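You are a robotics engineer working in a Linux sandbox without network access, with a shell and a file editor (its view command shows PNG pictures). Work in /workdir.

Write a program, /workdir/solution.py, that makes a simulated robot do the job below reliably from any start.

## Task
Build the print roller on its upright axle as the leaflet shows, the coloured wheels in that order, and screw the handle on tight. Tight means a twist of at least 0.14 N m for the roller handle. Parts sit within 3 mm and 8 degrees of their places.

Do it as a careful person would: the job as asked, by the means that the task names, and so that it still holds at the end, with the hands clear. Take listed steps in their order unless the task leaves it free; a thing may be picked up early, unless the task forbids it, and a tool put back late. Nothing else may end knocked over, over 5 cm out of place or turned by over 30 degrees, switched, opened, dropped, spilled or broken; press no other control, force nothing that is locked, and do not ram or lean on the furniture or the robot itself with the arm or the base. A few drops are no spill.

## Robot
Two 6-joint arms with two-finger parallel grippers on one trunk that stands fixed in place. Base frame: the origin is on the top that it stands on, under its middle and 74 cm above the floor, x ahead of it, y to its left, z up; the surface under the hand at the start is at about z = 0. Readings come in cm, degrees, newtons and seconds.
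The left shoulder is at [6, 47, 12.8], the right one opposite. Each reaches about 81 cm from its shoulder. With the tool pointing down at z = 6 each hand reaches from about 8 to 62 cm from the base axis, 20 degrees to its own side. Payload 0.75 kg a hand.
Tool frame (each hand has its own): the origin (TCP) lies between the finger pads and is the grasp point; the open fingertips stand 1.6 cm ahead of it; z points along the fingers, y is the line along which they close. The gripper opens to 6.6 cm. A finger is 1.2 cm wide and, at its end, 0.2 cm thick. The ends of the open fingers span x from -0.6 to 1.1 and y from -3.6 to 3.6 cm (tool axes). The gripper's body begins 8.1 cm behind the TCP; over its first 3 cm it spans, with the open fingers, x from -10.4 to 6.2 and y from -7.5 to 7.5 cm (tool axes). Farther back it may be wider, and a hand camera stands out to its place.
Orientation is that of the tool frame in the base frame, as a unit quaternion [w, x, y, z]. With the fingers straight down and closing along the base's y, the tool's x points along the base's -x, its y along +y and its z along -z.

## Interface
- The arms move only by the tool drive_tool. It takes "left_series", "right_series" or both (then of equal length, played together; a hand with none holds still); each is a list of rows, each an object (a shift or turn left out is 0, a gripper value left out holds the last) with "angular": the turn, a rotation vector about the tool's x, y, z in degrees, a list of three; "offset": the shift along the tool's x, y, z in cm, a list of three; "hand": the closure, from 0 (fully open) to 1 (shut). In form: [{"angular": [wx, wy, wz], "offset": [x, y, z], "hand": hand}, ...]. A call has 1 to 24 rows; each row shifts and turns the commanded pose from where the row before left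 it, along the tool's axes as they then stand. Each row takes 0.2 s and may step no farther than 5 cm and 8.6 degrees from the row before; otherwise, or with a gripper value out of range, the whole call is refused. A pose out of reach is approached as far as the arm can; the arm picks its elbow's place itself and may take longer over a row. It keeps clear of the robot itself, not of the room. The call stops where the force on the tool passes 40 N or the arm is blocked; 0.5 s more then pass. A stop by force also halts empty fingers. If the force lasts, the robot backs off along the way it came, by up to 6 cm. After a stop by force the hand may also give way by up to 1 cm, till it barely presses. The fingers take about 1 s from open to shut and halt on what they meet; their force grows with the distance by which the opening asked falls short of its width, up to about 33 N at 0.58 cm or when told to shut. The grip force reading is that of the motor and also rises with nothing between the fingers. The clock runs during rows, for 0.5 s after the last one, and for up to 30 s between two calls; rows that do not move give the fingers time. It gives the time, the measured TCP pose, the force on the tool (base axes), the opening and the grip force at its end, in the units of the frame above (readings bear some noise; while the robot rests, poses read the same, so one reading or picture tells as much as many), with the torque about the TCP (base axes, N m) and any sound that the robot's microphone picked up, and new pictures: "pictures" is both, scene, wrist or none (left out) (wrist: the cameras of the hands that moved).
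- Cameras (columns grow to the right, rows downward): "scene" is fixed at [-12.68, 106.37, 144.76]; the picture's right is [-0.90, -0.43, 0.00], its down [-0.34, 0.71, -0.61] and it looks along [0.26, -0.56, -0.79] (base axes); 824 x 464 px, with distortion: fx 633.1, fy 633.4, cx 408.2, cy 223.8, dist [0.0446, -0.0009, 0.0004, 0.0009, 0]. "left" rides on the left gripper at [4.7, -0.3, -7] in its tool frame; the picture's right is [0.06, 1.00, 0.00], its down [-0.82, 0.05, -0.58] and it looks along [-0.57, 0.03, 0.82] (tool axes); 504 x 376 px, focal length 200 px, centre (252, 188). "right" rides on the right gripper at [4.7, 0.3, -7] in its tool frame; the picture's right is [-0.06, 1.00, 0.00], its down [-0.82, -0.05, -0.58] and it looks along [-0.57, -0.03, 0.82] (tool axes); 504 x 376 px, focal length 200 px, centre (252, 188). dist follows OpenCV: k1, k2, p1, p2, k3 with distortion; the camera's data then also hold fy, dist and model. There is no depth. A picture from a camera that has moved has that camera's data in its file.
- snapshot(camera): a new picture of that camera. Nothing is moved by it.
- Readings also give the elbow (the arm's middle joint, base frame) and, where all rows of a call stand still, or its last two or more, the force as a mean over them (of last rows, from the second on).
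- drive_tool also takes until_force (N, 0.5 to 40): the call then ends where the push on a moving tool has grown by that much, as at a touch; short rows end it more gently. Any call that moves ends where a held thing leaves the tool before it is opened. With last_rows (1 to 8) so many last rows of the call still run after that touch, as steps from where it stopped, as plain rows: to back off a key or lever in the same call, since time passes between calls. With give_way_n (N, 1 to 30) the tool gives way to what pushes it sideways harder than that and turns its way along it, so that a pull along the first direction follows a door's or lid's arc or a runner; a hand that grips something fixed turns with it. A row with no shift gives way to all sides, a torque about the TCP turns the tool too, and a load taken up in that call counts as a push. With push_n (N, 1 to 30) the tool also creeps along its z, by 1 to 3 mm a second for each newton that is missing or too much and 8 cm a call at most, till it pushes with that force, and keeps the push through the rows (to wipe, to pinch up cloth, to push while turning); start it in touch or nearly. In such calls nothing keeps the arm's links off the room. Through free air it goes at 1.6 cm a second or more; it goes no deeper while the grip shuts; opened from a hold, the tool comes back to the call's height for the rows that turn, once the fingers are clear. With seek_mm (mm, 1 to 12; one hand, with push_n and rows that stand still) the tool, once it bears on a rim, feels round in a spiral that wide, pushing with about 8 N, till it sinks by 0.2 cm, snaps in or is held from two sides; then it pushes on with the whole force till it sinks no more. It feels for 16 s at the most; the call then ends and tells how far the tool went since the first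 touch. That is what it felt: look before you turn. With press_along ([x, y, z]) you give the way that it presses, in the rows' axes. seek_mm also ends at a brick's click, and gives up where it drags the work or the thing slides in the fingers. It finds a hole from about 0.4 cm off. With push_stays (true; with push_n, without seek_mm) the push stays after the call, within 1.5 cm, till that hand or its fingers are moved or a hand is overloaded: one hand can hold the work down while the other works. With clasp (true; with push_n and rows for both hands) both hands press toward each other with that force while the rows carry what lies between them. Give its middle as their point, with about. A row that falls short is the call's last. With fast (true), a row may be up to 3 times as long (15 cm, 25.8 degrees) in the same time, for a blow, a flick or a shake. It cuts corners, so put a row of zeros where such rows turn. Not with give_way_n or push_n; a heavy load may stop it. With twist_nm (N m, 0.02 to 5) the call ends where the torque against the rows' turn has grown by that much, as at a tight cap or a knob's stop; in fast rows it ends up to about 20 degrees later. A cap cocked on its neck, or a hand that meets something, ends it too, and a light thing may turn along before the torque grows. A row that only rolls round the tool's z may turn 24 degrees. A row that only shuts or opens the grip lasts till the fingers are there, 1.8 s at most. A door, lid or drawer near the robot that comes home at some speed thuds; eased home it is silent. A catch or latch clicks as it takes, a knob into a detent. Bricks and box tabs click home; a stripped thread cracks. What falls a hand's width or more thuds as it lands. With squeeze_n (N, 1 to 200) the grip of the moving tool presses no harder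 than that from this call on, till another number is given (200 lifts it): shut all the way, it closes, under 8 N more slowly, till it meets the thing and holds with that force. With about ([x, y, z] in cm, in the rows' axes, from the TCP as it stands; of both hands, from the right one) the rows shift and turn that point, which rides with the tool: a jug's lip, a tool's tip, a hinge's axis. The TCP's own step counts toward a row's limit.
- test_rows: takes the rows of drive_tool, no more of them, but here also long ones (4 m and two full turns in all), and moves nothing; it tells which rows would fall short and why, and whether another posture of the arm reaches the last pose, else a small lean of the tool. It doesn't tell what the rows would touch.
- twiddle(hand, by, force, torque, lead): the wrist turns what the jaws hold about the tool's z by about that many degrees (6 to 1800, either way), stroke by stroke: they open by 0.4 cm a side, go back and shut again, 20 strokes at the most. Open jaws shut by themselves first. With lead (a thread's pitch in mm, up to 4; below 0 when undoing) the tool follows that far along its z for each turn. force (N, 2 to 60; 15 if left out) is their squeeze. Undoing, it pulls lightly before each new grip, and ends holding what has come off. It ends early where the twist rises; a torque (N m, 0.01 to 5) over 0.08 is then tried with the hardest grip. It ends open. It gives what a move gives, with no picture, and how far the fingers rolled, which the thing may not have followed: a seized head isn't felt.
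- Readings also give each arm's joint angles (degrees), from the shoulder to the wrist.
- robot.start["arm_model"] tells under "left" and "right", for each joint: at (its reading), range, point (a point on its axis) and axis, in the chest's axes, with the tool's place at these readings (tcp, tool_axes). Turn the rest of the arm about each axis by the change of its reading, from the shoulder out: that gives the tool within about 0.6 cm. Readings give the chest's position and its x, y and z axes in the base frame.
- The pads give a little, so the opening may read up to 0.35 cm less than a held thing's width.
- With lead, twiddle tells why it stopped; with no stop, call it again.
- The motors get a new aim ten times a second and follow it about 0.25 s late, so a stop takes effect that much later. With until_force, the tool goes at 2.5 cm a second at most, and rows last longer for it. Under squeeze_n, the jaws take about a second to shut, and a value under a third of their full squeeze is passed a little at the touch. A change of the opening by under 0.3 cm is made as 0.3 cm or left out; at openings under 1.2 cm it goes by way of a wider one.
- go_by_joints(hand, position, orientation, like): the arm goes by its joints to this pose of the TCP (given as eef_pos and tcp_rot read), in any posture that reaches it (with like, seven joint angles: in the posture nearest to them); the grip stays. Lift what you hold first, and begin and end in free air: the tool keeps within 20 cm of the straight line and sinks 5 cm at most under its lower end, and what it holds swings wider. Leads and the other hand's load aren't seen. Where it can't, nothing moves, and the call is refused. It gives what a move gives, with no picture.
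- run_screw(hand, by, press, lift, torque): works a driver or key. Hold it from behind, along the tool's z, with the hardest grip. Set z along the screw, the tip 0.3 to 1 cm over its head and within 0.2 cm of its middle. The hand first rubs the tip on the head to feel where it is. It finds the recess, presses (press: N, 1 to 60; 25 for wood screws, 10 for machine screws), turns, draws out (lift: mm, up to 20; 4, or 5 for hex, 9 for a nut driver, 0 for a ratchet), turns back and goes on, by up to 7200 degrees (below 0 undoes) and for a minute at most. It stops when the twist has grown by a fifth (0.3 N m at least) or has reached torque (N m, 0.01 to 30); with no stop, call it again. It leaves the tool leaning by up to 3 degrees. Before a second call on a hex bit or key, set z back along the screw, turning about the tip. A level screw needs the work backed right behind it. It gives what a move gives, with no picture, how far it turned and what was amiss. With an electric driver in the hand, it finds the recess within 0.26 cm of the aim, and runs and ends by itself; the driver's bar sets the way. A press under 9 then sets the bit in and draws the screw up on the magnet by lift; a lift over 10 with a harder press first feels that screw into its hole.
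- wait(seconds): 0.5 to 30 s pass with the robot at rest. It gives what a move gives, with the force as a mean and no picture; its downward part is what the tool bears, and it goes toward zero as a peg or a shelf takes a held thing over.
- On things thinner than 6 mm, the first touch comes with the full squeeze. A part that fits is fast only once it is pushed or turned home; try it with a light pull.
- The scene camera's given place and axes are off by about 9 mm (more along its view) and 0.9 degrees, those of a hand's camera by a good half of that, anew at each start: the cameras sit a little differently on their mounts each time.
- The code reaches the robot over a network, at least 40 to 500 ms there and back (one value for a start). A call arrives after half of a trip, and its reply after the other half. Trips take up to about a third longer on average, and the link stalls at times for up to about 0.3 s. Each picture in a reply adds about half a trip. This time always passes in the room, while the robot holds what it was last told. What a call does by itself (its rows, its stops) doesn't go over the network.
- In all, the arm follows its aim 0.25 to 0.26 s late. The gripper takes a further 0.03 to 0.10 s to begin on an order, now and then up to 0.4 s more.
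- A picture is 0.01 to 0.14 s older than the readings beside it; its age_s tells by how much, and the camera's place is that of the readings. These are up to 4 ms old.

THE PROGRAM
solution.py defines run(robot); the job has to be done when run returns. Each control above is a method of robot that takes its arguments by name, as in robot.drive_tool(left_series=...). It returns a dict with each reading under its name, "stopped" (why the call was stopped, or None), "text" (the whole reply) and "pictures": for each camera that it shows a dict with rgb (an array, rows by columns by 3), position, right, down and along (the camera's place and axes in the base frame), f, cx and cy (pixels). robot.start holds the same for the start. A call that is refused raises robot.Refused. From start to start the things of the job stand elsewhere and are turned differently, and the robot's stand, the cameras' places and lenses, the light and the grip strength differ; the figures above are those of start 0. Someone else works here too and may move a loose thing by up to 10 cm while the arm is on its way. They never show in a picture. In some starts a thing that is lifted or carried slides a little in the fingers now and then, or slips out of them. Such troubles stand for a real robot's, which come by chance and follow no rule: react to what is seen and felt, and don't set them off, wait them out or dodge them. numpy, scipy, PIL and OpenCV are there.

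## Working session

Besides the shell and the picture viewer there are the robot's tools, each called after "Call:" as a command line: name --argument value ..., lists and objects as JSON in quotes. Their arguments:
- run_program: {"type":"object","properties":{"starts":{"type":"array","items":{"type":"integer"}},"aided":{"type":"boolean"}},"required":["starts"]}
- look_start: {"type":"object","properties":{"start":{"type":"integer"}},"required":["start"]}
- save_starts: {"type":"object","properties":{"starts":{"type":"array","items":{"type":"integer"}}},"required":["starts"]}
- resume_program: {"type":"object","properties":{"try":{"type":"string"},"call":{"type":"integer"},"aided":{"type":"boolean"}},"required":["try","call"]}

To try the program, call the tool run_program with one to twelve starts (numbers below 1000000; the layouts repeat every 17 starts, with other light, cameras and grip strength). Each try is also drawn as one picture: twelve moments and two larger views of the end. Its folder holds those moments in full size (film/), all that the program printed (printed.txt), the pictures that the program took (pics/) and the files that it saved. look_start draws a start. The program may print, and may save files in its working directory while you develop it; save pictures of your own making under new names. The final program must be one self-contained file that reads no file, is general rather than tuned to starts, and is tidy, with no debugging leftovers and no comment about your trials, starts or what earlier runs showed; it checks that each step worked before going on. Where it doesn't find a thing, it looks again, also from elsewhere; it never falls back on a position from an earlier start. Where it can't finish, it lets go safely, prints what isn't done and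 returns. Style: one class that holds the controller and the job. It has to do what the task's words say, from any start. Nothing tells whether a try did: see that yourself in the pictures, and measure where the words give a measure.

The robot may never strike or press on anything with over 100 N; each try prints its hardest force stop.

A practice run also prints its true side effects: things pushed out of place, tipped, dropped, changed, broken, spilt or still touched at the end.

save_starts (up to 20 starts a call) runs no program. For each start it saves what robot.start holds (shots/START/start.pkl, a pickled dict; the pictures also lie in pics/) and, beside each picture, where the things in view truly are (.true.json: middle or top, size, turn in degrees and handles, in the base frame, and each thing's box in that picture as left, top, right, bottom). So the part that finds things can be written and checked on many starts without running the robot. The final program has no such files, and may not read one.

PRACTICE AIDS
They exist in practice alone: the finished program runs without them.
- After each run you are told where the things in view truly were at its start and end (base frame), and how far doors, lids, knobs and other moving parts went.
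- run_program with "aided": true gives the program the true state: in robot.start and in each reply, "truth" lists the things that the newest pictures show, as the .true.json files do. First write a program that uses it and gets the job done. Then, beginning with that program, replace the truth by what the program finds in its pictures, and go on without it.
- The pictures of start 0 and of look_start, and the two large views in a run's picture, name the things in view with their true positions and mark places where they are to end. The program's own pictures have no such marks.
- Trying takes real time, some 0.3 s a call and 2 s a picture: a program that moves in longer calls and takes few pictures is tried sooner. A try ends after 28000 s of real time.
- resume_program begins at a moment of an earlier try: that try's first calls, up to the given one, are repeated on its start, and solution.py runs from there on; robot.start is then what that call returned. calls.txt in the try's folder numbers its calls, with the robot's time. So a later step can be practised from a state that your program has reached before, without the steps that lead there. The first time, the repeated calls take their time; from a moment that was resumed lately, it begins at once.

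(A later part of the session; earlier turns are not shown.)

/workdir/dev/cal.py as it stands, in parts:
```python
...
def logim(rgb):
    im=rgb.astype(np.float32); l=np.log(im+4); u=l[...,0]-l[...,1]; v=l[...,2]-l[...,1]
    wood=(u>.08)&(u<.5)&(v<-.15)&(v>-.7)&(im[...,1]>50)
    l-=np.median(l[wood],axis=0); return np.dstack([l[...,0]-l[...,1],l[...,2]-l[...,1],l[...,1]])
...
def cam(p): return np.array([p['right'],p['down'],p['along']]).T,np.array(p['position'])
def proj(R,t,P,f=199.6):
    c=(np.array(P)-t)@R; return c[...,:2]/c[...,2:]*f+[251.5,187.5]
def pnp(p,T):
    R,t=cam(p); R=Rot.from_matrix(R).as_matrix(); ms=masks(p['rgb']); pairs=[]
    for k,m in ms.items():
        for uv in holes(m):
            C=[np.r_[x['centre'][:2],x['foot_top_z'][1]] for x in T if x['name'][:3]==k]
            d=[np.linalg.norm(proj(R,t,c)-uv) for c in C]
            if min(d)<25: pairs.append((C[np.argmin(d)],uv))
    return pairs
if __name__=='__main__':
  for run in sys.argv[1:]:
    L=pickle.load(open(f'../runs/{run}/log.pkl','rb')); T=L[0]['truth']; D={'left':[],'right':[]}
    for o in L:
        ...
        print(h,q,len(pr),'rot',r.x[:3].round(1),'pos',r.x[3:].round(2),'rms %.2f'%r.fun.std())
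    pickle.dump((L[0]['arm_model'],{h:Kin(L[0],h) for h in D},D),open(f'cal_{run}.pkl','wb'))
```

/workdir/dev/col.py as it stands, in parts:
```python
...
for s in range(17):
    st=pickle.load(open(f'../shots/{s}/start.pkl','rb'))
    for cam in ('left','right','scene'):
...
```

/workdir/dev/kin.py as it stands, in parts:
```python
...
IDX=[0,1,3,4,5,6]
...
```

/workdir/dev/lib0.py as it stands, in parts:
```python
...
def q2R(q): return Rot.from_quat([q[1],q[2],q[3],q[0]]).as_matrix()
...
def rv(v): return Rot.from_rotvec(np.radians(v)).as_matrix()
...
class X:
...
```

```bash
cd /workdir/runs; grep -v "^step\|^left_\|^chest\|elbow" $(ls -d */ | tail -1)/out.txt | cut -c1-260
```

```text
park left t 1.8 cmd [22 35 26] err [-0.1  -0.17 -0.12] rot err [ 0.119  0.443 -0.018] F [2.3, -1.7, 2.0] T [0.06, 0.08, -0.04] w 6.6 j [37.3, -29.4, 0.0, 111.8, 0.2, 98.0, 7.3]
pose right t 5.0 cmd [31 -3 23] err [ 0.08  0.22 -0.94] rot err [-1.103  0.489 -0.178] F [1.9, 5.6, 1.3] T [-0.14, 0.05, -0.01] w 6.6 j [60.6, 10.4, 0.0, 82.8, -0.6, 58.1, 0.9]
# begin cmd [0. 0. 0. 0. 0. 0.] q [ 0.15  1.24 -0.29 -0.3   0.25  0.39] u [-0.15 -1.24  0.29  0.3  -0.25 -0.39] [1.9, 5.6, 1.3] 5.0
# step cmd [0.15 0.3  0.3  0.15 0.15 0.15] q [0.1  1.2  0.36 0.11 0.01 0.17] u [ 0.05 -0.9  -0.06  0.04  0.14 -0.02] [2.1, 4.2, 1.5] 5.9
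# step cmd [0.3 0.6 0.6 0.3 0.3 0.3] q [ 0.33  1.15  0.7  -0.22 -0.06  0.67] u [-0.03 -0.55 -0.1   0.52  0.36 -0.37] [2.2, 3.9, 2.2] 6.8
# step cmd [0.45 0.9  0.9  0.45 0.45 0.45] q [0.39 1.21 0.6  0.18 0.43 0.65] u [ 0.06 -0.31  0.3   0.27  0.02 -0.2 ] [1.5, 2.6, -0.6] 7.7
# step cmd [0.6 1.2 1.2 0.6 0.6 0.6] q [0.64 1.11 1.07 0.17 0.27 0.97] u [-0.04  0.09  0.13  0.43  0.33 -0.37] [1.0, 2.1, 0.5] 8.6
# step cmd [0.75 1.5  1.5  0.75 0.75 0.75] q [0.78 1.18 1.17 0.24 0.55 1.14] u [-0.03  0.32  0.33  0.51  0.2  -0.39] [1.0, 1.0, 1.0] 9.4
# step cmd [0.9 1.8 1.8 0.9 0.9 0.9] q [0.82 1.1  2.03 0.54 0.27 1.14] u [ 0.08  0.7  -0.23  0.36  0.63 -0.24] [0.6, -0.8, 0.8] 10.3
# step cmd [1.05 2.1  2.1  1.05 1.05 1.05] q [0.96 1.44 2.   0.79 1.05 1.05] u [ 0.09  0.66  0.1   0.26  0.   -0.  ] [-0.7, -2.7, -0.8] 11.2
# step cmd [1.2 2.4 2.4 1.2 1.2 1.2] q [1.25 1.51 2.4  0.68 1.09 1.44] u [-0.05  0.89 -0.    0.52  0.11 -0.24] [-0.1, 0.2, 2.9] 12.1
# step cmd [1.2 2.4 2.4 1.2 1.2 1.2] q [1.18 1.57 2.5  0.86 1.12 1.31] u [ 0.02  0.83 -0.1   0.34  0.08 -0.11] [0.9, 0.4, 1.3] 13.0
# step cmd [1.2 2.4 2.4 1.2 1.2 1.2] q [1.19 1.57 2.56 0.85 1.06 1.32] u [ 0.01  0.83 -0.16  0.35  0.14 -0.12] [0.4, 0.7, 2.1] 13.9
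# step cmd [1.05 2.1  2.1  1.05 1.05 1.05] q [1.18 1.53 2.59 0.77 1.14 1.24] u [-0.13  0.57 -0.49  0.28 -0.09 -0.19] [-1.1, -3.4, -1.6] 14.8
# step cmd [0.9 1.8 1.8 0.9 0.9 0.9] q [1.19 1.58 2.5  0.63 0.99 1.3 ] u [-0.29  0.22 -0.7   0.27 -0.09 -0.4 ] [-1.4, -2.3, -0.5] 15.7
# step cmd [0.75 1.5  1.5  0.75 0.75 0.75] q [1.   1.61 2.33 0.61 0.52 1.06] u [-0.25 -0.11 -0.83  0.14  0.23 -0.31] [-0.8, -0.5, -1.7] 16.6
# step cmd [0.6 1.2 1.2 0.6 0.6 0.6] q [0.79 1.5  2.   0.64 0.59 0.77] u [-0.19 -0.3  -0.8  -0.04  0.01 -0.17] [-1.3, -0.6, -1.2] 17.4
# step cmd [0.45 0.9  0.9  0.45 0.45 0.45] q [0.6  1.52 1.49 0.57 0.61 0.65] u [-0.15 -0.62 -0.59 -0.12 -0.16 -0.2 ] [-0.1, -0.6, -2.0] 18.3
# step cmd [0.3 0.6 0.6 0.3 0.3 0.3] q [0.6  1.49 1.11 0.13 0.58 0.74] u [-0.3  -0.89 -0.51  0.17 -0.28 -0.44] [-1.3, -1.2, -2.6] 19.2
# step cmd [0.15 0.3  0.3  0.15 0.15 0.15] q [0.17 1.41 0.77 0.33 0.21 0.12] u [-0.02 -1.11 -0.47 -0.18 -0.06  0.03] [-1.2, -0.4, -1.9] 20.1
# step cmd [0. 0. 0. 0. 0. 0.] q [0.18 1.4  0.47 0.09 0.22 0.32] u [-0.18 -1.4  -0.47 -0.09 -0.22 -0.32] [0.6, 0.5, -2.2] 21.0
# step cmd [-0.15 -0.3  -0.3  -0.15 -0.15 -0.15] q [-0.03  0.93  0.34 -0.11  0.03  0.05] u [-0.12 -1.23 -0.64 -0.04 -0.18 -0.2 ] [0.0, -0.2, -2.9] 21.9
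# step cmd [-0.3 -0.6 -0.6 -0.3 -0.3 -0.3] q [-0.25  0.56  0.05 -0.19 -0.14 -0.27] u [-0.05 -1.16 -0.65 -0.11 -0.16 -0.03] [0.2, 1.4, -0.6] 22.7
# step cmd [-0.45 -0.9  -0.9  -0.45 -0.45 -0.45] q [-0.43  0.14 -0.17 -0.26 -0.23 -0.38] u [-0.02 -1.04 -0.73 -0.19 -0.22 -0.07] [1.9, 1.8, -2.0] 23.7
# step cmd [-0.6 -1.2 -1.2 -0.6 -0.6 -0.6] q [-0.69  0.09 -0.65 -0.17 -0.32 -0.79] u [ 0.09 -1.29 -0.55 -0.43 -0.28  0.19] [0.5, 0.6, -0.6] 24.5
# step cmd [-0.75 -1.5  -1.5  -0.75 -0.75 -0.75] q [-0.73 -0.3  -0.69 -0.74 -0.67 -0.78] u [-0.02 -1.2  -0.81 -0.01 -0.08  0.03] [1.2, -0.1, -1.4] 25.4
# step cmd [-0.9 -1.8 -1.8 -0.9 -0.9 -0.9] q [-0.7  -0.42 -1.31 -1.06 -0.7  -0.77] u [-0.2  -1.38 -0.49  0.16 -0.2  -0.13] [-0.2, 0.9, -2.1] 26.5
# step cmd [-1.05 -2.1  -2.1  -1.05 -1.05 -1.05] q [-0.93 -0.66 -1.64 -1.08 -0.73 -1.12] u [-0.12 -1.44 -0.46  0.03 -0.32  0.07] [0.1, 0.3, -2.4] 27.4
# step cmd [-1.2 -2.4 -2.4 -1.2 -1.2 -1.2] q [-1.05 -1.09 -2.03 -1.15 -1.08 -1.14] u [-0.15 -1.31 -0.37 -0.05 -0.12 -0.06] [0.3, 1.9, -0.6] 28.3
# step cmd [-1.2 -2.4 -2.4 -1.2 -1.2 -1.2] q [-1.03 -1.27 -1.93 -1.27 -1.39 -1.04] u [-0.17 -1.13 -0.47  0.07  0.19 -0.16] [2.3, 2.8, -0.6] 29.2
# step cmd [-1.2 -2.4 -2.4 -1.2 -1.2 -1.2] q [-1.04 -1.26 -2.   -1.26 -1.33 -1.06] u [-0.16 -1.14 -0.4   0.06  0.13 -0.14] [1.1, 2.5, -0.4] 30.1
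# step cmd [-1.05 -2.1  -2.1  -1.05 -1.05 -1.05] q [-1.13 -1.27 -2.03 -0.98 -1.23 -1.33] u [ 0.08 -0.83 -0.07 -0.07  0.18  0.28] [1.3, 1.3, -1.2] 30.9
# step cmd [-0.9 -1.8 -1.8 -0.9 -0.9 -0.9] q [-1.03 -1.32 -1.92 -1.21 -1.21 -1.  ] u [ 0.13 -0.48  0.12  0.31  0.31  0.1 ] [2.4, 3.2, 1.2] 31.9
# step cmd [-0.75 -1.5  -1.5  -0.75 -0.75 -0.75] q [-0.99 -1.34 -1.48 -0.83 -1.19 -1.01] u [ 0.24 -0.16 -0.02  0.08  0.44  0.26] [2.6, 2.1, 1.6] 32.8
# step cmd [-0.6 -1.2 -1.2 -0.6 -0.6 -0.6] q [-0.7  -1.3  -1.21 -0.86 -1.   -0.76] u [0.1  0.1  0.01 0.26 0.4  0.16] [2.5, 1.5, 1.8] 33.6
# step cmd [-0.45 -0.9  -0.9  -0.45 -0.45 -0.45] q [-0.67 -1.26 -0.92 -0.76 -0.87 -0.69] u [0.22 0.36 0.02 0.31 0.42 0.24] [1.4, 1.1, 0.8] 34.6
# step cmd [-0.3 -0.6 -0.6 -0.3 -0.3 -0.3] q [-0.64 -1.31 -0.78 -0.12 -0.63 -0.79] u [ 0.34  0.71  0.18 -0.18  0.33  0.49] [0.3, 1.1, 0.8] 35.5
# step cmd [-0.15 -0.3  -0.3  -0.15 -0.15 -0.15] q [-0.39 -1.21 -0.49 -0.12 -0.53 -0.59] u [ 0.24  0.91  0.19 -0.03  0.38  0.44] [1.3, 0.4, 0.4] 36.4
# step cmd [0. 0. 0. 0. 0. 0.] q [-0.23 -1.05 -0.02 -0.09 -0.42 -0.32] u [0.23 1.05 0.02 0.09 0.42 0.32] [-0.5, 0.0, 2.1] 37.2
# step cmd [0. 0. 0. 0. 0. 0.] q [-0.23 -0.97  0.02 -0.03 -0.45 -0.34] u [ 0.23  0.97 -0.02  0.03  0.45  0.34] [0.1, 0.3, 1.2] 38.1
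# step cmd [0. 0. 0. 0. 0. 0.] q [-0.18 -0.96  0.07 -0.17 -0.45 -0.24] u [ 0.18  0.96 -0.07  0.17  0.45  0.24] [0.3, -0.1, 1.0] 39.0
# jump cmd [1.2 2.4 2.4 1.2 1.2 1.2] q [1.24 1.22 2.63 0.79 0.59 1.23] u [-0.04  1.18 -0.23  0.41  0.61 -0.03] [0.3, 0.1, 1.0] 40.2
# jump cmd [-1.2 -2.4 -2.4 -1.2 -1.2 -1.2] q [-1.05 -1.03 -2.12 -1.08 -0.56 -0.95] u [-0.15 -1.37 -0.28 -0.12 -0.64 -0.25] [0.9, 0.1, -1.6] 41.5
# jump cmd [0.6 1.2 1.2 0.6 0.6 0.6] q [0.45 0.11 1.15 0.47 0.25 0.51] u [0.15 1.09 0.05 0.13 0.35 0.09] [0.8, -0.5, 1.0] 42.8
# jump cmd [-0.6 -1.2 -1.2 -0.6 -0.6 -0.6] q [-0.46  0.19 -0.96 -0.24 -0.02 -0.55] u [-0.14 -1.39 -0.24 -0.36 -0.58 -0.05] [-0.5, -0.1, -2.6] 43.9
# jump cmd [0.9 1.8 1.8 0.9 0.9 0.9] q [0.85 0.82 1.43 0.44 0.52 1.09] u [ 0.05  0.98  0.37  0.46  0.38 -0.19] [1.0, -0.2, 2.0] 44.9
# jump cmd [0.6 1.2 1.2 0.6 0.6 0.6] q [0.9  0.93 1.4  0.35 0.75 1.07] u [-0.3   0.27 -0.2   0.25 -0.15 -0.47] [-0.9, -2.7, -1.1] 45.8
# jump cmd [0.6 1.2 1.2 0.6 0.6 0.6] q [0.96 0.94 1.38 0.13 0.76 1.25] u [-0.36  0.26 -0.18  0.47 -0.16 -0.65] [-0.7, -1.1, -0.4] 46.7
# jump cmd [-0.9 -1.8 -1.8 -0.9 -0.9 -0.9] q [-0.53 -0.56 -1.06 -0.93 -0.67 -0.64] u [-0.37 -1.24 -0.74  0.03 -0.23 -0.26] [-0.7, 0.9, -2.9] 47.8
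# jump cmd [-0.45 -0.9  -0.9  -0.45 -0.45 -0.45] q [-0.55 -0.65 -0.86 -0.62 -0.8  -0.75] u [ 0.1  -0.25 -0.04  0.17  0.35  0.3 ] [3.0, 3.2, 1.8] 48.8
# jump cmd [-0.45 -0.9  -0.9  -0.45 -0.45 -0.45] q [-0.53 -0.65 -0.82 -0.57 -0.75 -0.76] u [ 0.08 -0.25 -0.08  0.12  0.3   0.31] [1.9, 2.9, 1.2] 49.6
# wait cmd [-0.45 -0.9  -0.9  -0.45 -0.45 -0.45] q [-0.51 -0.71 -0.7  -0.54 -0.69 -0.68] u [ 0.06 -0.19 -0.2   0.09  0.24  0.23] [1.9, 2.3, 0.2] 53.4
# wait cmd [-0.45 -0.9  -0.9  -0.45 -0.45 -0.45] q [-0.45 -0.74 -0.65 -0.62 -0.56 -0.6 ] u [ 0.   -0.16 -0.25  0.17  0.11  0.15] [1.1, 0.1, -0.3] 57.1
# wait cmd [-0.45 -0.9  -0.9  -0.45 -0.45 -0.45] q [-0.44 -0.79 -0.6  -0.63 -0.56 -0.59] u [-0.01 -0.11 -0.3   0.18  0.11  0.14] [0.2, 1.2, -0.6] 60.7
{'stopped': None, 'text': 'every row is in reach', 'every row is in reach': '', 'pictures': {}}
{'stopped': None, 'text': 'right hand would fall short: row 2 (row 2: the arm is stretched; short by 18.7 cm and 0.0 degrees; no clear posture reaches the last pose from here)', 'right hand would fall short': 'row 2 (row 2: the arm is stretched; short by 18.7 
# gbj cmd [0. 0. 0. 0. 0. 0.] q [-0.2   0.11 -0.21 -0.07 -0.01 -0.48] u [ 0.2  -0.11  0.21  0.07  0.01  0.48] [0.3, 1.1, 1.7] 62.0
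time_s: 62.0
right_eef_pos: [31.22, -3.02, 23.05]
right_tcp_rot: [0.226, -0.485, 0.835, 0.128]
right_force: [0.3, 1.1, 1.7]
right_wrist_torque: [0.06, -0.04, 0.04]
right_gripper_width: 6.6
right_grip_force: 0.0
right_joint angles: [60.3, 9.3, 0.0, 82.9, -0.4, 57.7, 0.1]
# jump cmd [0.9 1.8 1.8 0.9 0.9 0.9] q [0.67 1.8  2.05 0.75 0.51 0.52] u [ 0.23 -0.   -0.25  0.15  0.39  0.38] [0.2, 0.1, 2.1] 63.2
# jump cmd [-0.9 -1.8 -1.8 -0.9 -0.9 -0.9] q [-0.67  0.78 -1.26 -0.91 -0.27 -0.81] u [-0.23 -2.58 -0.54  0.01 -0.63 -0.09] [-0.2, -0.4, -1.7] 64.5
# over right t 66.8 cmd [ 30 -25  20] err [-0.18  0.34 -0.63] rot err [-1.167  1.02   0.377] F [2.4, 2.1, 1.1] T [-0.05, 0.01, 0.0] w 6.6 j [42.3, -23.2, 0.0, 124.3, 1.8, 50.4, -3.9]
# over right t 69.1 cmd [ 30 -25   4] err [ 0.12 -0.06  0.11] rot err [-0.041  0.136 -0.08 ] F [0.0, 0.0, 2.1] T [-0.05, 0.13, 0.01] w 6.6 j [41.1, -7.2, 0.0, 144.1, 8.4, 13.4, -11.5]
STOP stopped in row 7 (right hand): the force on the tool changed by as much as was asked; the commanded pose now lies on the row's line, as far along as the tool got
# touch right t 71.0 cmd [ 30 -25  -1] err [ 0.11 -0.1   3.02] rot err [ 0.384 -0.135 -0.754] F [-3.4, -2.2, 8.6] T [-0.39, -0.03, -0.25] w 6.58 j [41.2, -3.2, 0.0, 145.9, 13.4, 7.2, -15.9]
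time_s: 71.0
right_eef_pos: [30.11, -25.1, 2.02]
right_tcp_rot: [0.242, -0.363, 0.894, 0.1]
right_force: [-3.4, -2.2, 8.6]
right_wrist_torque: [-0.39, -0.03, -0.25]
right_gripper_width: 6.58
right_grip_force: 0.1
right_joint angles: [41.2, -3.2, 0.0, 145.9, 13.4, 7.2, -15.9]
right joints allow a turn about the tool's z of: [200.0, -160.0]
stopped in row 7 (right hand): the force on the tool changed by as much as was asked; the commanded pose now lies on the row's line, as far along as the tool got
# hold right t 71.9 cmd [ 30. -25.  -1.] err [ 0.11 -0.1   3.02] rot err [ 0.398 -0.249 -0.663] F [-2.5, -0.4, 5.3] T [-0.24, 0.0, -0.11] w 6.58 j [41.2, -3.2, 0.0, 145.9, 13.3, 7.2, -15.8]
# hold right t 72.9 cmd [ 30. -25.  -1.] err [ 0.1  -0.1   3.02] rot err [ 0.41  -0.276 -0.621] F [-2.1, -0.9, 4.1] T [-0.14, 0.02, -0.08] w 6.6 j [41.2, -3.2, 0.0, 145.9, 13.3, 7.2, -15.8]
# up right t 74.5 cmd [ 30 -25   4] err [-0.19 -0.55  2.09] rot err [-0.624  0.83  -0.414] F [-0.3, 0.1, -3.4] T [0.07, -0.06, 0.0] w 6.6 j [40.8, -11.5, 0.0, 142.8, 5.9, 19.9, -8.9]
# grip right t 76.0 cmd [ 30. -25.   4.] err [-0.17 -0.55  2.14] rot err [-0.479  0.77  -0.398] F [0.6, 0.9, -2.9] T [0.06, -0.05, -0.02] w 6.6 j [40.8, -11.5, 0.0, 142.8, 5.9, 19.9, -8.9]
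# grip right t 77.8 cmd [ 30. -25.   4.] err [-0.1  -0.51  2.23] rot err [-0.426  0.64  -0.367] F [0.0, 0.5, -2.4] T [0.05, -0.09, -0.03] w 5.0 j [40.7, -11.6, 0.0, 142.7, 5.9, 19.9, -8.9]
# grip right t 79.6 cmd [ 30. -25.   4.] err [-0.05 -0.48  2.27] rot err [-0.426  0.64  -0.367] F [0.3, 0.1, -2.8] T [0.04, -0.03, 0.0] w 3.3 j [40.7, -11.6, 0.0, 142.6, 5.9, 19.9, -8.9]
# grip right t 81.4 cmd [ 30. -25.   4.] err [-0.03 -0.46  2.31] rot err [-0.281  0.58  -0.351] F [1.5, 1.4, -1.5] T [0.0, 0.04, 0.01] w 1.7 j [40.7, -11.6, 0.0, 142.6, 5.9, 19.9, -8.9]
# grip right t 83.1 cmd [ 30. -25.   4.] err [-0.02 -0.45  2.35] rot err [-0.281  0.58  -0.351] F [1.3, 2.3, -1.5] T [-0.04, 0.07, 0.0] w 0.0 j [40.7, -11.7, 0.0, 142.6, 5.9, 19.9, -8.9]
# grip right t 85.5 cmd [ 30. -25.   4.] err [ 0.01 -0.44  2.39] rot err [-0.136  0.52  -0.335] F [1.3, 1.8, -1.6] T [-0.04, 0.08, -0.03] w 6.56 j [40.5, -11.7, 0.0, 142.5, 6.6, 19.9, -9.8]
```

```bash
cd /workdir/dev; python3 -c "
import pickle,cv2,numpy as np
L=pickle.load(open('../runs/004_start0/log.pkl','rb'))
A=[o for o in L if 'right' in o.get('pictures',{}) and o['tag'].startswith('#')]
ims=[cv2.resize(o['pictures']['right']['rgb'][::-1,::-1],None,fx=1,fy=1) for o in (A[1],A[4],A[6])]
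top=np.hstack(ims)
z=[cv2.resize(o['pictures']['right']['rgb'][::-1,::-1][165:260,140:392],None,fx=3,fy=3,interpolation=cv2.INTER_CUBIC) for o in (A[1],A[2],A[5],A[6])]
M=np.vstack([top,np.hstack(z[:2]),np.hstack(z[2:])])
cv2.imwrite('/tmp/a.png',(255*(M[...,::-1]/255.)**.7).astype(np.uint8))
"
```

```text
(no output)
```

View /tmp/a.png

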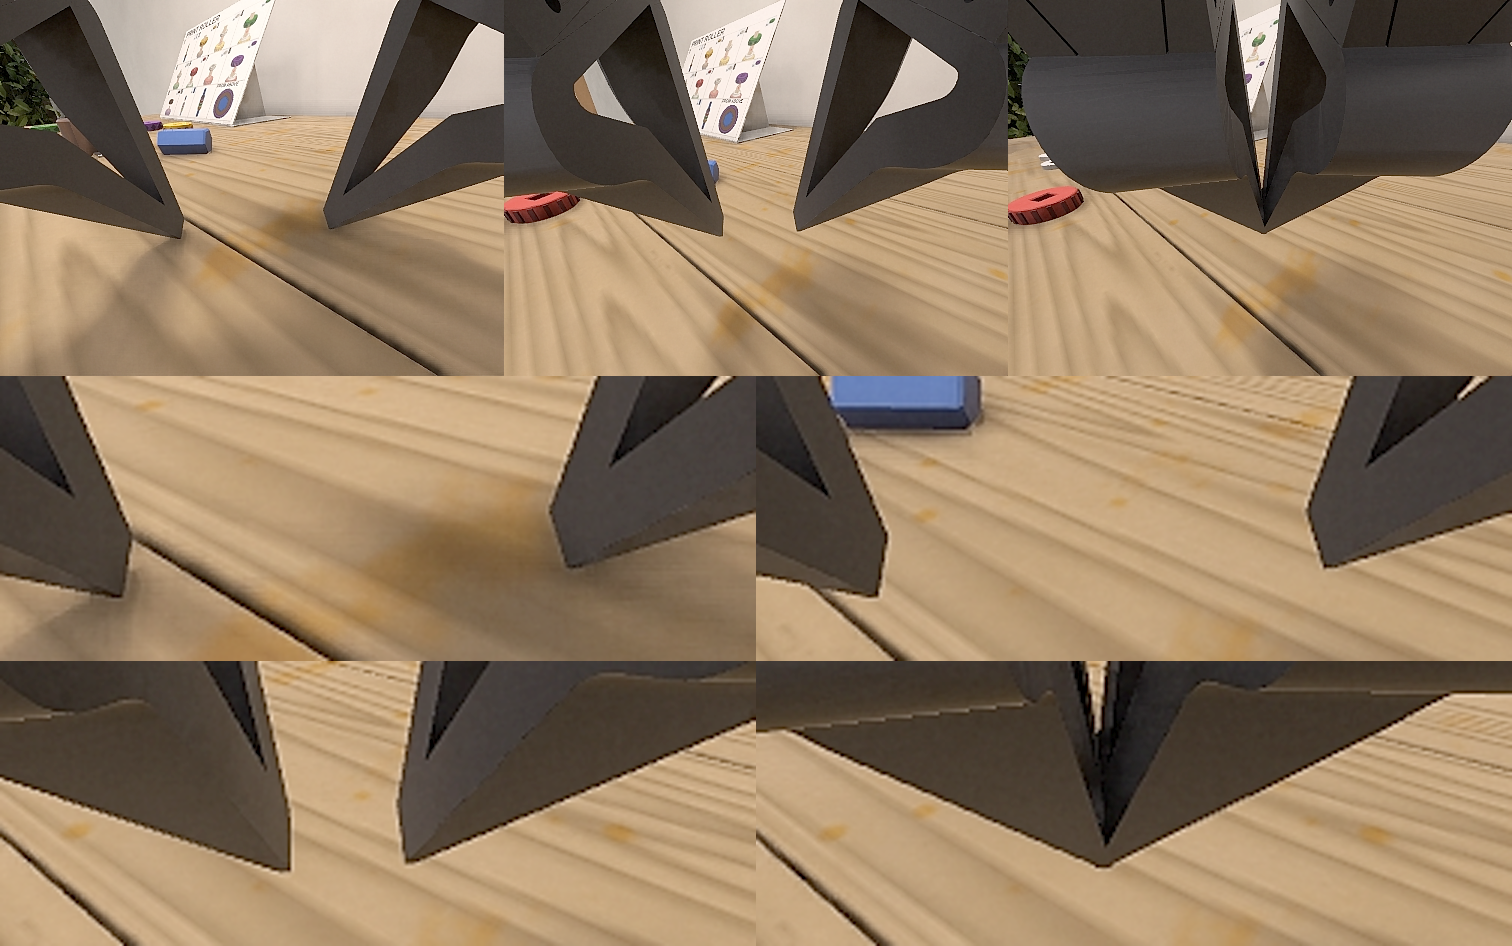

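```bash
cd /workdir/dev; cat > fing.py <<'EOF'
from cal import *
def sub_edge(g,p,n,rng=4):
    s=np.arange(-rng,rng+.01,.25); v=map_coordinates(g,[p[1]+n[1]*s,p[0]+n[0]*s],order=1)
    d=np.gradient(v); i=np.argmax(d); w=np.maximum(d-d[i]*.5,0)*(abs(s-s[i])<2); return p+n*(w@s/w.sum())
def corners(rgb):
    g=rgb[::-1,::-1].astype(float).max(2); out=[]
    m=(g<75).astype(np.uint8); m[:150]=0; m[275:]=0; m=cv2.morphologyEx(m,cv2.MORPH_OPEN,np.ones((2,2)))
    n,lab,st,_=cv2.connectedComponentsWithStats(m)
    for sg,x0 in ((1,60),(-1,444)):
        col=lab[150:230,x0]; col=col[col>0]; l=np.bincount(col).argmax(); yy,xx=np.nonzero(lab==l)
        A=np.array([xx,yy]).T.astype(float)
        a=A[np.argmax(A@[sg*1,-.1])]; b=A[np.argmax(A@[sg*.6,1])]
        def line(p,q,side):
            d=(q-p)/np.linalg.norm(q-p); nn=np.array([d[1],-d[0]])*side
            P=np.array([sub_edge(g,p+(q-p)*t,nn) for t in np.linspace(0,1,12)]); c=P.mean(0); v=np.linalg.svd(P-c)[2][1]; return np.r_[v,-v@c]
        up=np.array([-sg*.38,-.92]); lo=np.array([-sg*.95,-.27])
        l1=line(a+up*20,a+up*3,sg);l2=line(a+(b-a)*.2,a+(b-a)*.8,sg);l3=line(b+lo*4,b+lo*20,sg)
        for u,v in((l1,l2),(l2,l3)):
            c=np.cross(u,v); out.append(c[:2]/c[2])
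    return np.array([503,375])-np.array(out)
if __name__=='__main__':
  L=pickle.load(open('../runs/004_start0/log.pkl','rb'))
  for o in L:
    if 'right' in o.get('pictures',{}) and o['tag']=='# grip' and o['right_gripper_width']>3:
        p=o['pictures']['right'];R,t=cam(p); t=t+R@[.09,.2,.45];R=R@rv([-.54,.12,.29]); Rt=q2R(o['right_tcp_rot']);R=Rt.T@R;t=Rt.T@(t-o['right_eef_pos'])
        c=corners(p['rgb']); d=np.c_[(c-[251.5,187.5])/199.6,np.ones(4)]@R.T
        print(o['right_gripper_width'],c.round(1).ravel(),(t+d*((1.6-t[2])/d[:,2:]))[:,:2].ravel().round(2))
  for s in range(17):
    st=pickle.load(open(f'../shots/{s}/start.pkl','rb'))
    for h in('left','right'):
        p=st['pictures'][h];R,t=cam(p); Rt=q2R(st[h+'_tcp_rot']);R=Rt.T@R;t=Rt.T@(t-st[h+'_eef_pos'])
        c=corners(p['rgb']); d=np.c_[(c-[251.5,187.5])/199.6,np.ones(4)]@R.T
        if s<9:print(s,h,t.round(2),(t+d*((1.6-t[2])/d[:,2:]))[:,:2].ravel().round(2))
EOF
python3 fing.py
```

```text
6.6 [287.6 209.2 325.2 137.  180.4 165.9 173.9 145.5] [-3.39  1.89  0.73  3.34 -0.29 -3.33  0.76 -3.34]
5.0 [287.3 208.1 306.2 137.4 196.9 164.7 191.7 144.3] [-3.26  1.87  0.8   2.53 -0.23 -2.52  0.8  -2.52]
3.3 [299.  229.3 280.1 136.5 215.1 167.4 210.6 142.9] [-5.04  2.68  0.91  1.42 -0.44 -1.66  0.81 -1.65]
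6.56 [287.  205.6 325.3 136.5 180.8 165.7 174.2 145.5] [-3.11  1.87  0.77  3.38 -0.27 -3.3   0.77 -3.31]
0 left [ 4.77 -0.3  -7.15] [-0.76  4.53  0.4   4.53 -0.81 -3.07  0.38 -3.1 ]
0 right [ 4.66  0.32 -7.01] [ 0.16  3.29  1.22  3.28  0.09 -3.45  1.16 -3.46]
1 left [ 4.74 -0.25 -7.13] [ 0.14  3.27  1.13  3.27  0.14 -3.09  1.14 -3.1 ]
1 right [ 4.77  0.19 -7.03] [-0.62  3.16  0.64  2.99 -0.58 -3.77  0.54 -3.75]
2 left [ 4.7  -0.25 -7.13] [-0.24  3.6   0.83  3.59 -0.24 -3.14  0.82 -3.13]
2 right [ 4.77  0.25 -7.  ] [ 0.11  3.26  1.29  3.27  0.14 -4.35  1.32 -4.33]
3 left [ 4.76 -0.31 -7.15] [-0.19  2.82  0.85  2.81 -0.18 -3.73  0.85 -3.76]Traceback (most recent call last):
  File "/workdir/dev/fing.py", line 32, in <module>
    c=corners(p['rgb']); d=np.c_[(c-[251.5,187.5])/199.6,np.ones(4)]@R.T
  File "/workdir/dev/fing.py", line 10, in corners
    col=lab[150:230,x0]; col=col[col>0]; l=np.bincount(col).argmax(); yy,xx=np.nonzero(lab==l)
                                           ~~~~~~~~~~~~~~~~~~~~~~~^^
ValueError: attempt to get argmax of an empty sequence
```

```bash
cd /workdir/dev; cat > v1.py <<'EOF'
from cal import *
import json
rows=[]
for s in range(17):
    st=pickle.load(open(f'../shots/{s}/start.pkl','rb'))
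    for h in ('right','left'):
        T=json.load(open(f'../shots/{s}/pics/000_{h}.true.json'))['things']
        b=[t['box'] for t in T if t['name']=='end disc' and 'box' in t]
        if not b or b[0][1]<3 or b[0][0]<3: continue
        a,bb,c,d=b[0]; x=int(np.clip((a+c)/2-50,0,404));y=int(np.clip((bb+d)/2-50,0,276))
        rgb=st['pictures'][h]['rgb']; f=logim(cv2.GaussianBlur(rgb,(0,0),1.))[y:y+100,x:x+100]
        g=lambda a:np.dstack([np.clip(a,0,255).astype(np.uint8)]*3)
        rows.append(np.vstack([rgb[y:y+100,x:x+100],g(128+f[...,0]*600),g(128+f[...,1]*500),g(160+f[...,2]*120)]))
print(len(rows))
M=np.vstack([np.hstack(rows[:8]),np.hstack((rows[8:]+rows)[:8])])
cv2.imwrite('/tmp/a.png',cv2.resize(M[...,::-1],None,fx=2,fy=2,interpolation=cv2.INTER_NEAREST))
EOF
python3 v1.py
```

```text
15
```

View /tmp/a.png

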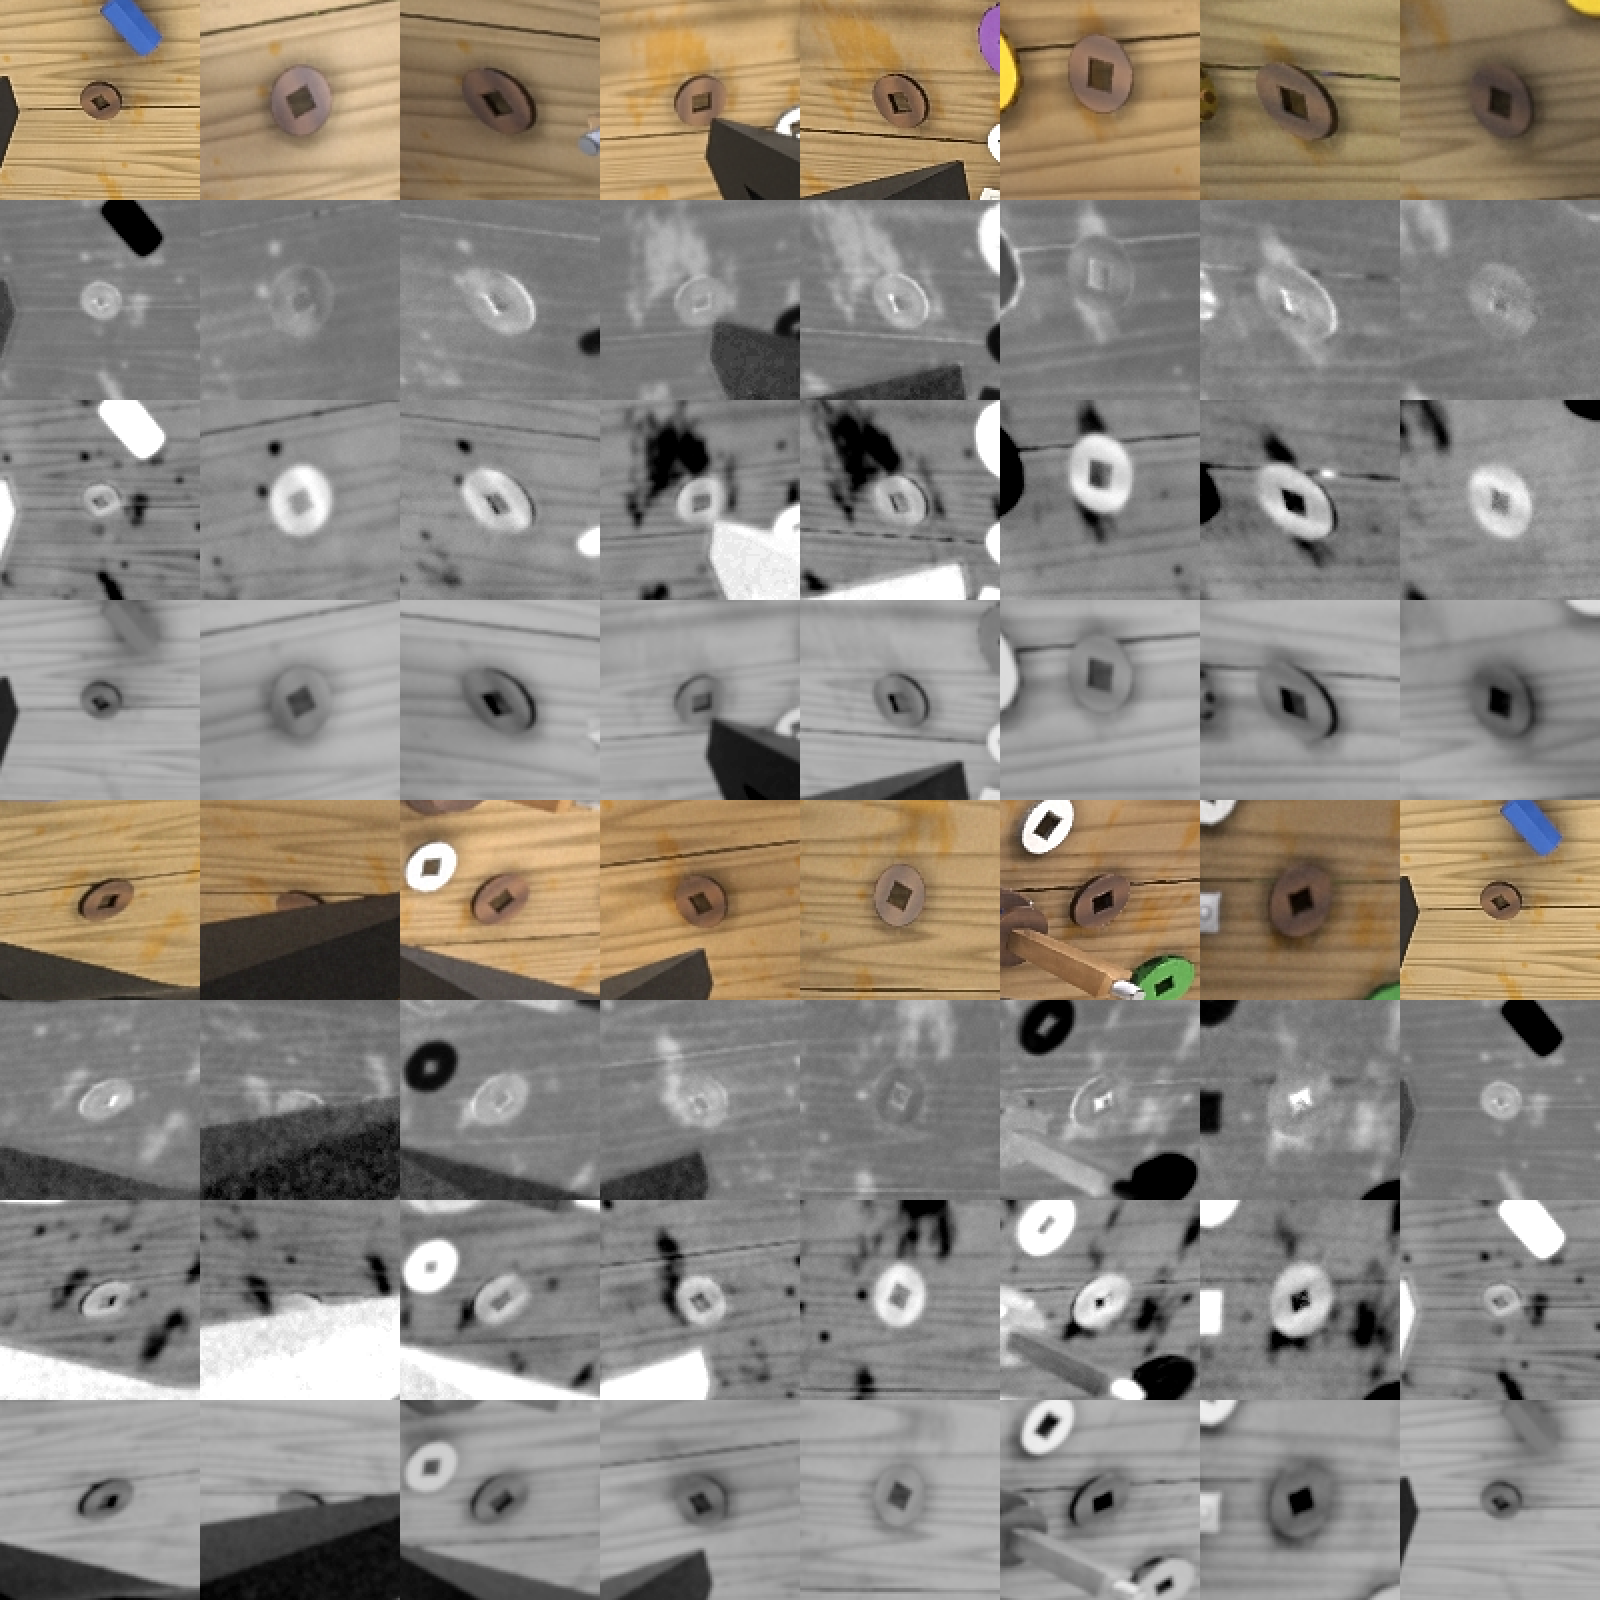

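```bash
cd /workdir/dev; cat > dims.py <<'EOF'
from cal import *
def links(k,q):
    R=np.eye(3);t=np.zeros(3);axs=[];pts=[]
    for a,p,d in zip(k.ax,k.pt,np.array(q)-k.q0):
        axs.append(R@a);pts.append(R@p+t)
        Ri=rv(a*d); t=t+R@(p-Ri@p); R=R@Ri
    return np.array(axs),np.array(pts)
def calcam(x,k,q,R,t):
    ax,pt=links(k,q); t=t+R@x[9:12]; R=R@rv(x[6:9])
    for j in range(5,-1,-1):
        Q=rv(ax[j]*x[j]); R=Q@R; t=Q@(t-pt[j])+pt[j]
    return R,t+x[12:15]
def truecal(run):
    am,K,D=pickle.load(open(f'cal_{run}.pkl','rb')); X={}
    sig=np.r_[[2]*6,[.6]*3,[.6]*3,[.8]*3]
    for h in D:
        r=least_squares(lambda z:np.concatenate([(proj(*calcam(z*sig,K[h],d['q'],d['R'],d['t']),d['P'])-d['U']).ravel() for d in D[h]]+[z*.4]),np.zeros(15),loss='soft_l1'); X[h]=r.x*sig
    return K,X
def views(run,tags):
    try: K,X=pickle.load(open(f'tc_{run}.pkl','rb'))
    except Exception: K,X=truecal(run); pickle.dump((K,X),open(f'tc_{run}.pkl','wb'))
    L=pickle.load(open(f'../runs/{run}/log.pkl','rb')); V=[]
    for o in L:
        for h in K:
            if h in o.get('pictures',{}) and o['tag'] in tags:
                p=o['pictures'][h];R,t=cam(p);R=Rot.from_matrix(R).as_matrix()
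                V.append((p['rgb'],*calcam(X[h],K[h],np.array(o[h+'_joint angles'])[IDX],R,t),h))
    return V,L[0]['truth']
def ortho(rgb,R,t,o,a,b,na,nb,s):
    i,j=np.meshgrid(np.arange(na)-na/2,np.arange(nb)); P=o+i[...,None]*a/s-j[...,None]*b/s
    uv=proj(R,t,P).astype(np.float32); return cv2.remap(rgb,uv[...,0],uv[...,1],cv2.INTER_CUBIC)
if __name__=='__main__':
    V,T=views('003_start0',['axle']); V8,T8=views('003_start8',['axle'])
    ims=[]
    for (rgb,R,t,h),ax in [(V[8],[31,3]),(V[12],[31,3]),(V8[8],[26,3]),(V8[13],[26,3])]:
        d=np.r_[ax-t[:2],0];d/=np.linalg.norm(d); a=np.cross(d,[0,0,1])
        im=ortho(rgb,R,t,np.r_[ax,19.],a,np.array([0,0,1.]),400,700,160)
        for z in np.arange(15,19,.2):
            y=int((19-z)*160); cv2.line(im,(0,y),(20,y),(0,255,255)); cv2.putText(im,'%.1f'%z,(22,y+4),0,.4,(0,255,255))
        for x in np.arange(-1.2,1.21,.1): cv2.line(im,(int(200+x*160),0),(int(200+x*160),20 if abs(x*2-round(x*2))<.01 else 10),(0,255,255))
        print((t-np.r_[ax,0]),np.degrees(np.arctan2(d[1],d[0])))
        ims.append(im)
    V,T=views('003_start0',['view','axle']); ims2=[]
    for t_ in T[:8]:
        if t_['name']=='spacer' and t_['yaw']!=174: continue
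        c=np.r_[t_['centre'][:2],t_['foot_top_z'][1]]; A=[]
        for rgb,R,t,h in V:
            uv=proj(R,t,c)
            if (c-t)@R[:,2]>0 and 30<uv[0]<470 and 30<uv[1]<140+100*(190<uv[0]<310):
                a=rv([0,0,t_['yaw']]); A.append(ortho(rgb,R,t,c+a[:,1]*3.2,a[:,0],a[:,1],266,266,266/6.4))
        im=np.median(A,axis=0).astype(np.uint8); ims2.append(im)
        g=im.astype(float).sum(2); s=266/6.4
        for prof in (g[128:138].mean(0),g[:,128:138].mean(1)):
            d=np.abs(np.gradient(prof)); pk=lambda a,b:(lambda w:(w@np.arange(a,b)/w.sum()-133)/s)(np.maximum(d[a:b]-d[a:b].max()*.6,0))
            print(t_['name'],len(A),'outer %.2f hole %.3f'%(pk(190,260)-pk(6,76),pk(145,180)-pk(86,121)))
    cv2.imwrite('/tmp/a.png',np.vstack([np.hstack(ims)[:,:1596],np.hstack(ims2)])[...,::-1])
EOF
python3 dims.py
```

```text
[-3.187 -5.933 23.569] 61.75768447236886
[-3.62  -6.536 22.21 ] 61.019812514117646
[-2.633 -5.784 23.575] 65.52252116440506
[-2.814 -6.514 22.194] 66.63178202680241
dot print wheel 27 outer 5.12 hole 1.426
dot print wheel 27 outer 5.11 hole 1.422
leaf print wheel 13 outer 5.10 hole 1.418
leaf print wheel 13 outer 5.23 hole 1.396
spacer 29 outer 3.81 hole 1.478
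spacer 29 outer 3.81 hole 1.477
bar print wheel 25 outer 5.14 hole 1.487
bar print wheel 25 outer 5.15 hole 1.517
diamond print wheel 25 outer 4.98 hole 1.484
diamond print wheel 25 outer 5.05 hole 1.425
end disc 12 outer 4.41 hole 1.540
end disc 12 outer 4.54 hole 1.582
```

View /tmp/a.png

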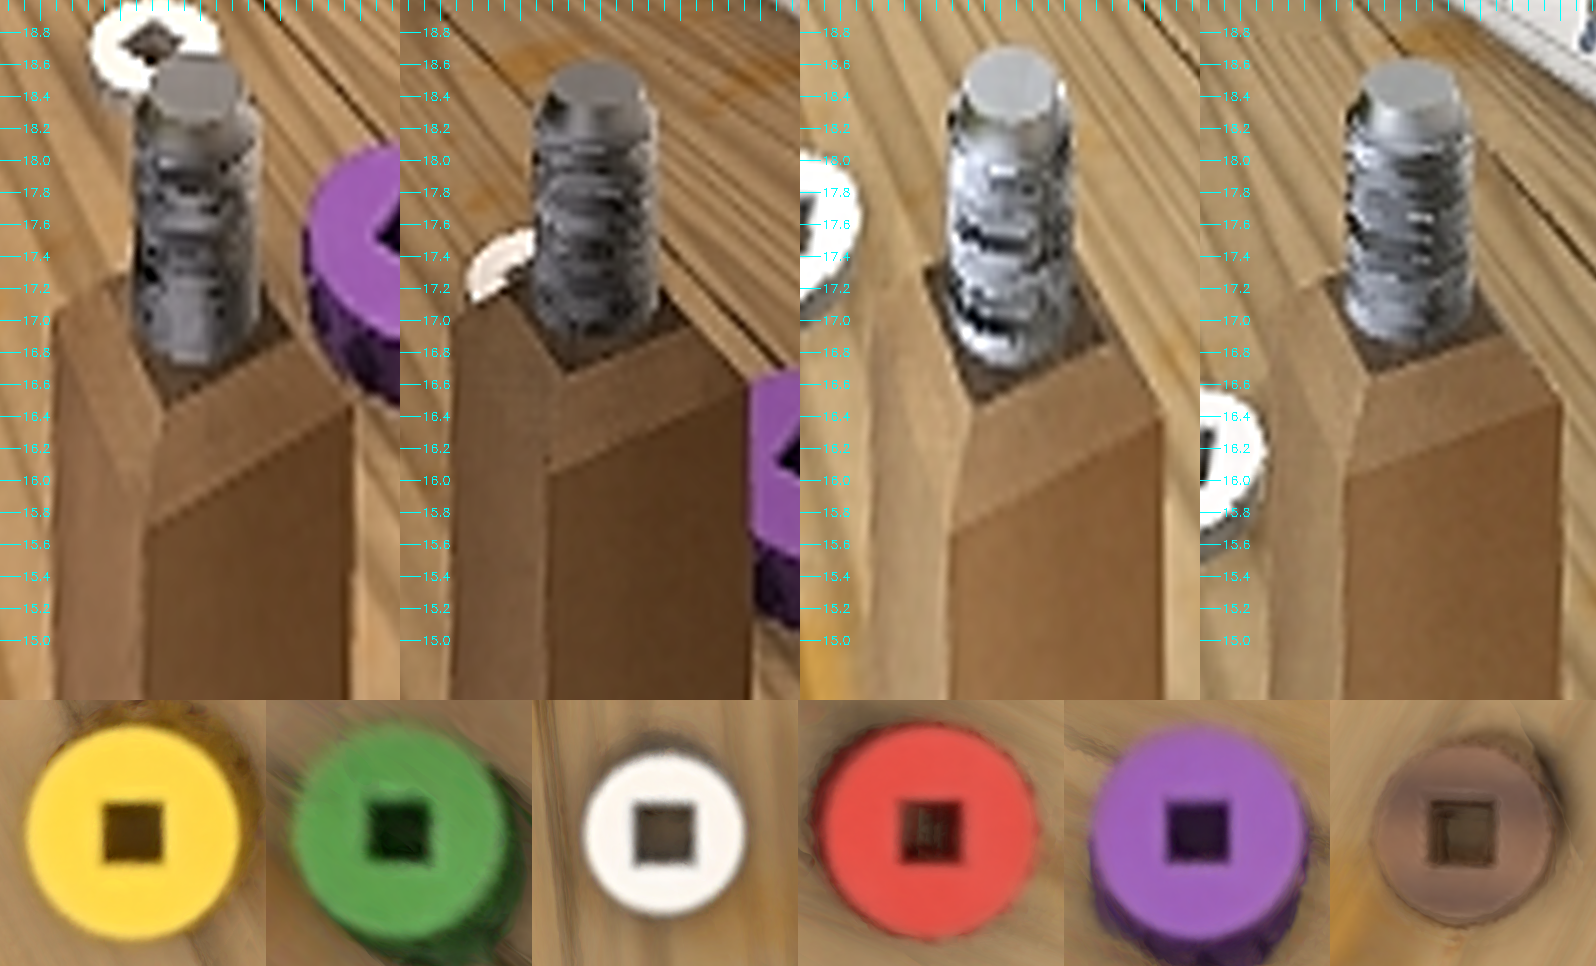

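```bash
cd /workdir/dev; cp tc_003_start0.pkl tc_002_start0.pkl; cp tc_003_start0.pkl tc_004_start0.pkl; cat > dims2.py <<'EOF'
from dims import *
V,T=views('002_start0',['side','handle','axle','leaf','start']); V3,_=views('003_start0',['view','axle']); V4,_=views('004_start0',['# grip','# hold'])
def ticks(im,s,z0,na):
    for z in np.arange(np.floor(z0),z0-im.shape[0]/s,-1):
        y=int((z0-z)*s); cv2.line(im,(0,y),(15,y),(0,255,255)); cv2.putText(im,'%.0f'%z,(17,y+4),0,.4,(0,255,255))
    for x in np.arange(-5,5.1,.5): cv2.line(im,(int(na/2+x*s),0),(int(na/2+x*s),20 if x==int(x) else 10),(0,255,255))
    return im
R_=[v for v in V if v[3]=='right']; ims=[]
for rgb,R,t,h in (R_[2],R_[4]):
    ax=np.array([31,3.]);d=np.r_[ax-t[:2],0];d/=np.linalg.norm(d); a=np.cross(d,[0,0,1]); print(t-[31,3,0])
    ims.append(ticks(ortho(rgb,R,t,np.r_[ax,9.],a,np.array([0,0,1.]),400,520,50),50,9,400))
for rgb,R,t,h in (R_[3],R_[4]):
    a=rv([0,0,-56]); print(a.T@(t-[36.9,-9.1,2.6]))
    ims.append(ticks(ortho(rgb,R,t,np.array([36.9,-9.1,2.6])+a[:,0]*5,-a[:,1],a[:,0],400,520,50),50,5,400))
top=np.hstack(ims); a=rv([0,0,-97]); c=np.array([66.2,20.8,0]); out=[]
for tilt in (25,30):
    up=a[:,1]*np.sin(np.radians(tilt))+np.array([0,0,1])*np.cos(np.radians(tilt)); o=c-a[:,1]*9.65
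    acc=[]
    for rgb,R,t,h in V+V3+V4:
        if (c-t)@R[:,2]/np.linalg.norm(c-t)<.6: continue
        im=ortho(rgb,R,t,o+up*33,a[:,0],up,800,600,16).astype(float); im[im.max(2)<62]=np.nan; acc.append(im)
    out.append(np.nan_to_num(np.nanmedian(acc,axis=0)).astype(np.uint8))
cv2.imwrite('/tmp/a.png',np.vstack([top,np.hstack(out)])[...,::-1])
EOF
python3 dims2.py 2>/dev/null
```

```text
(no output)
```

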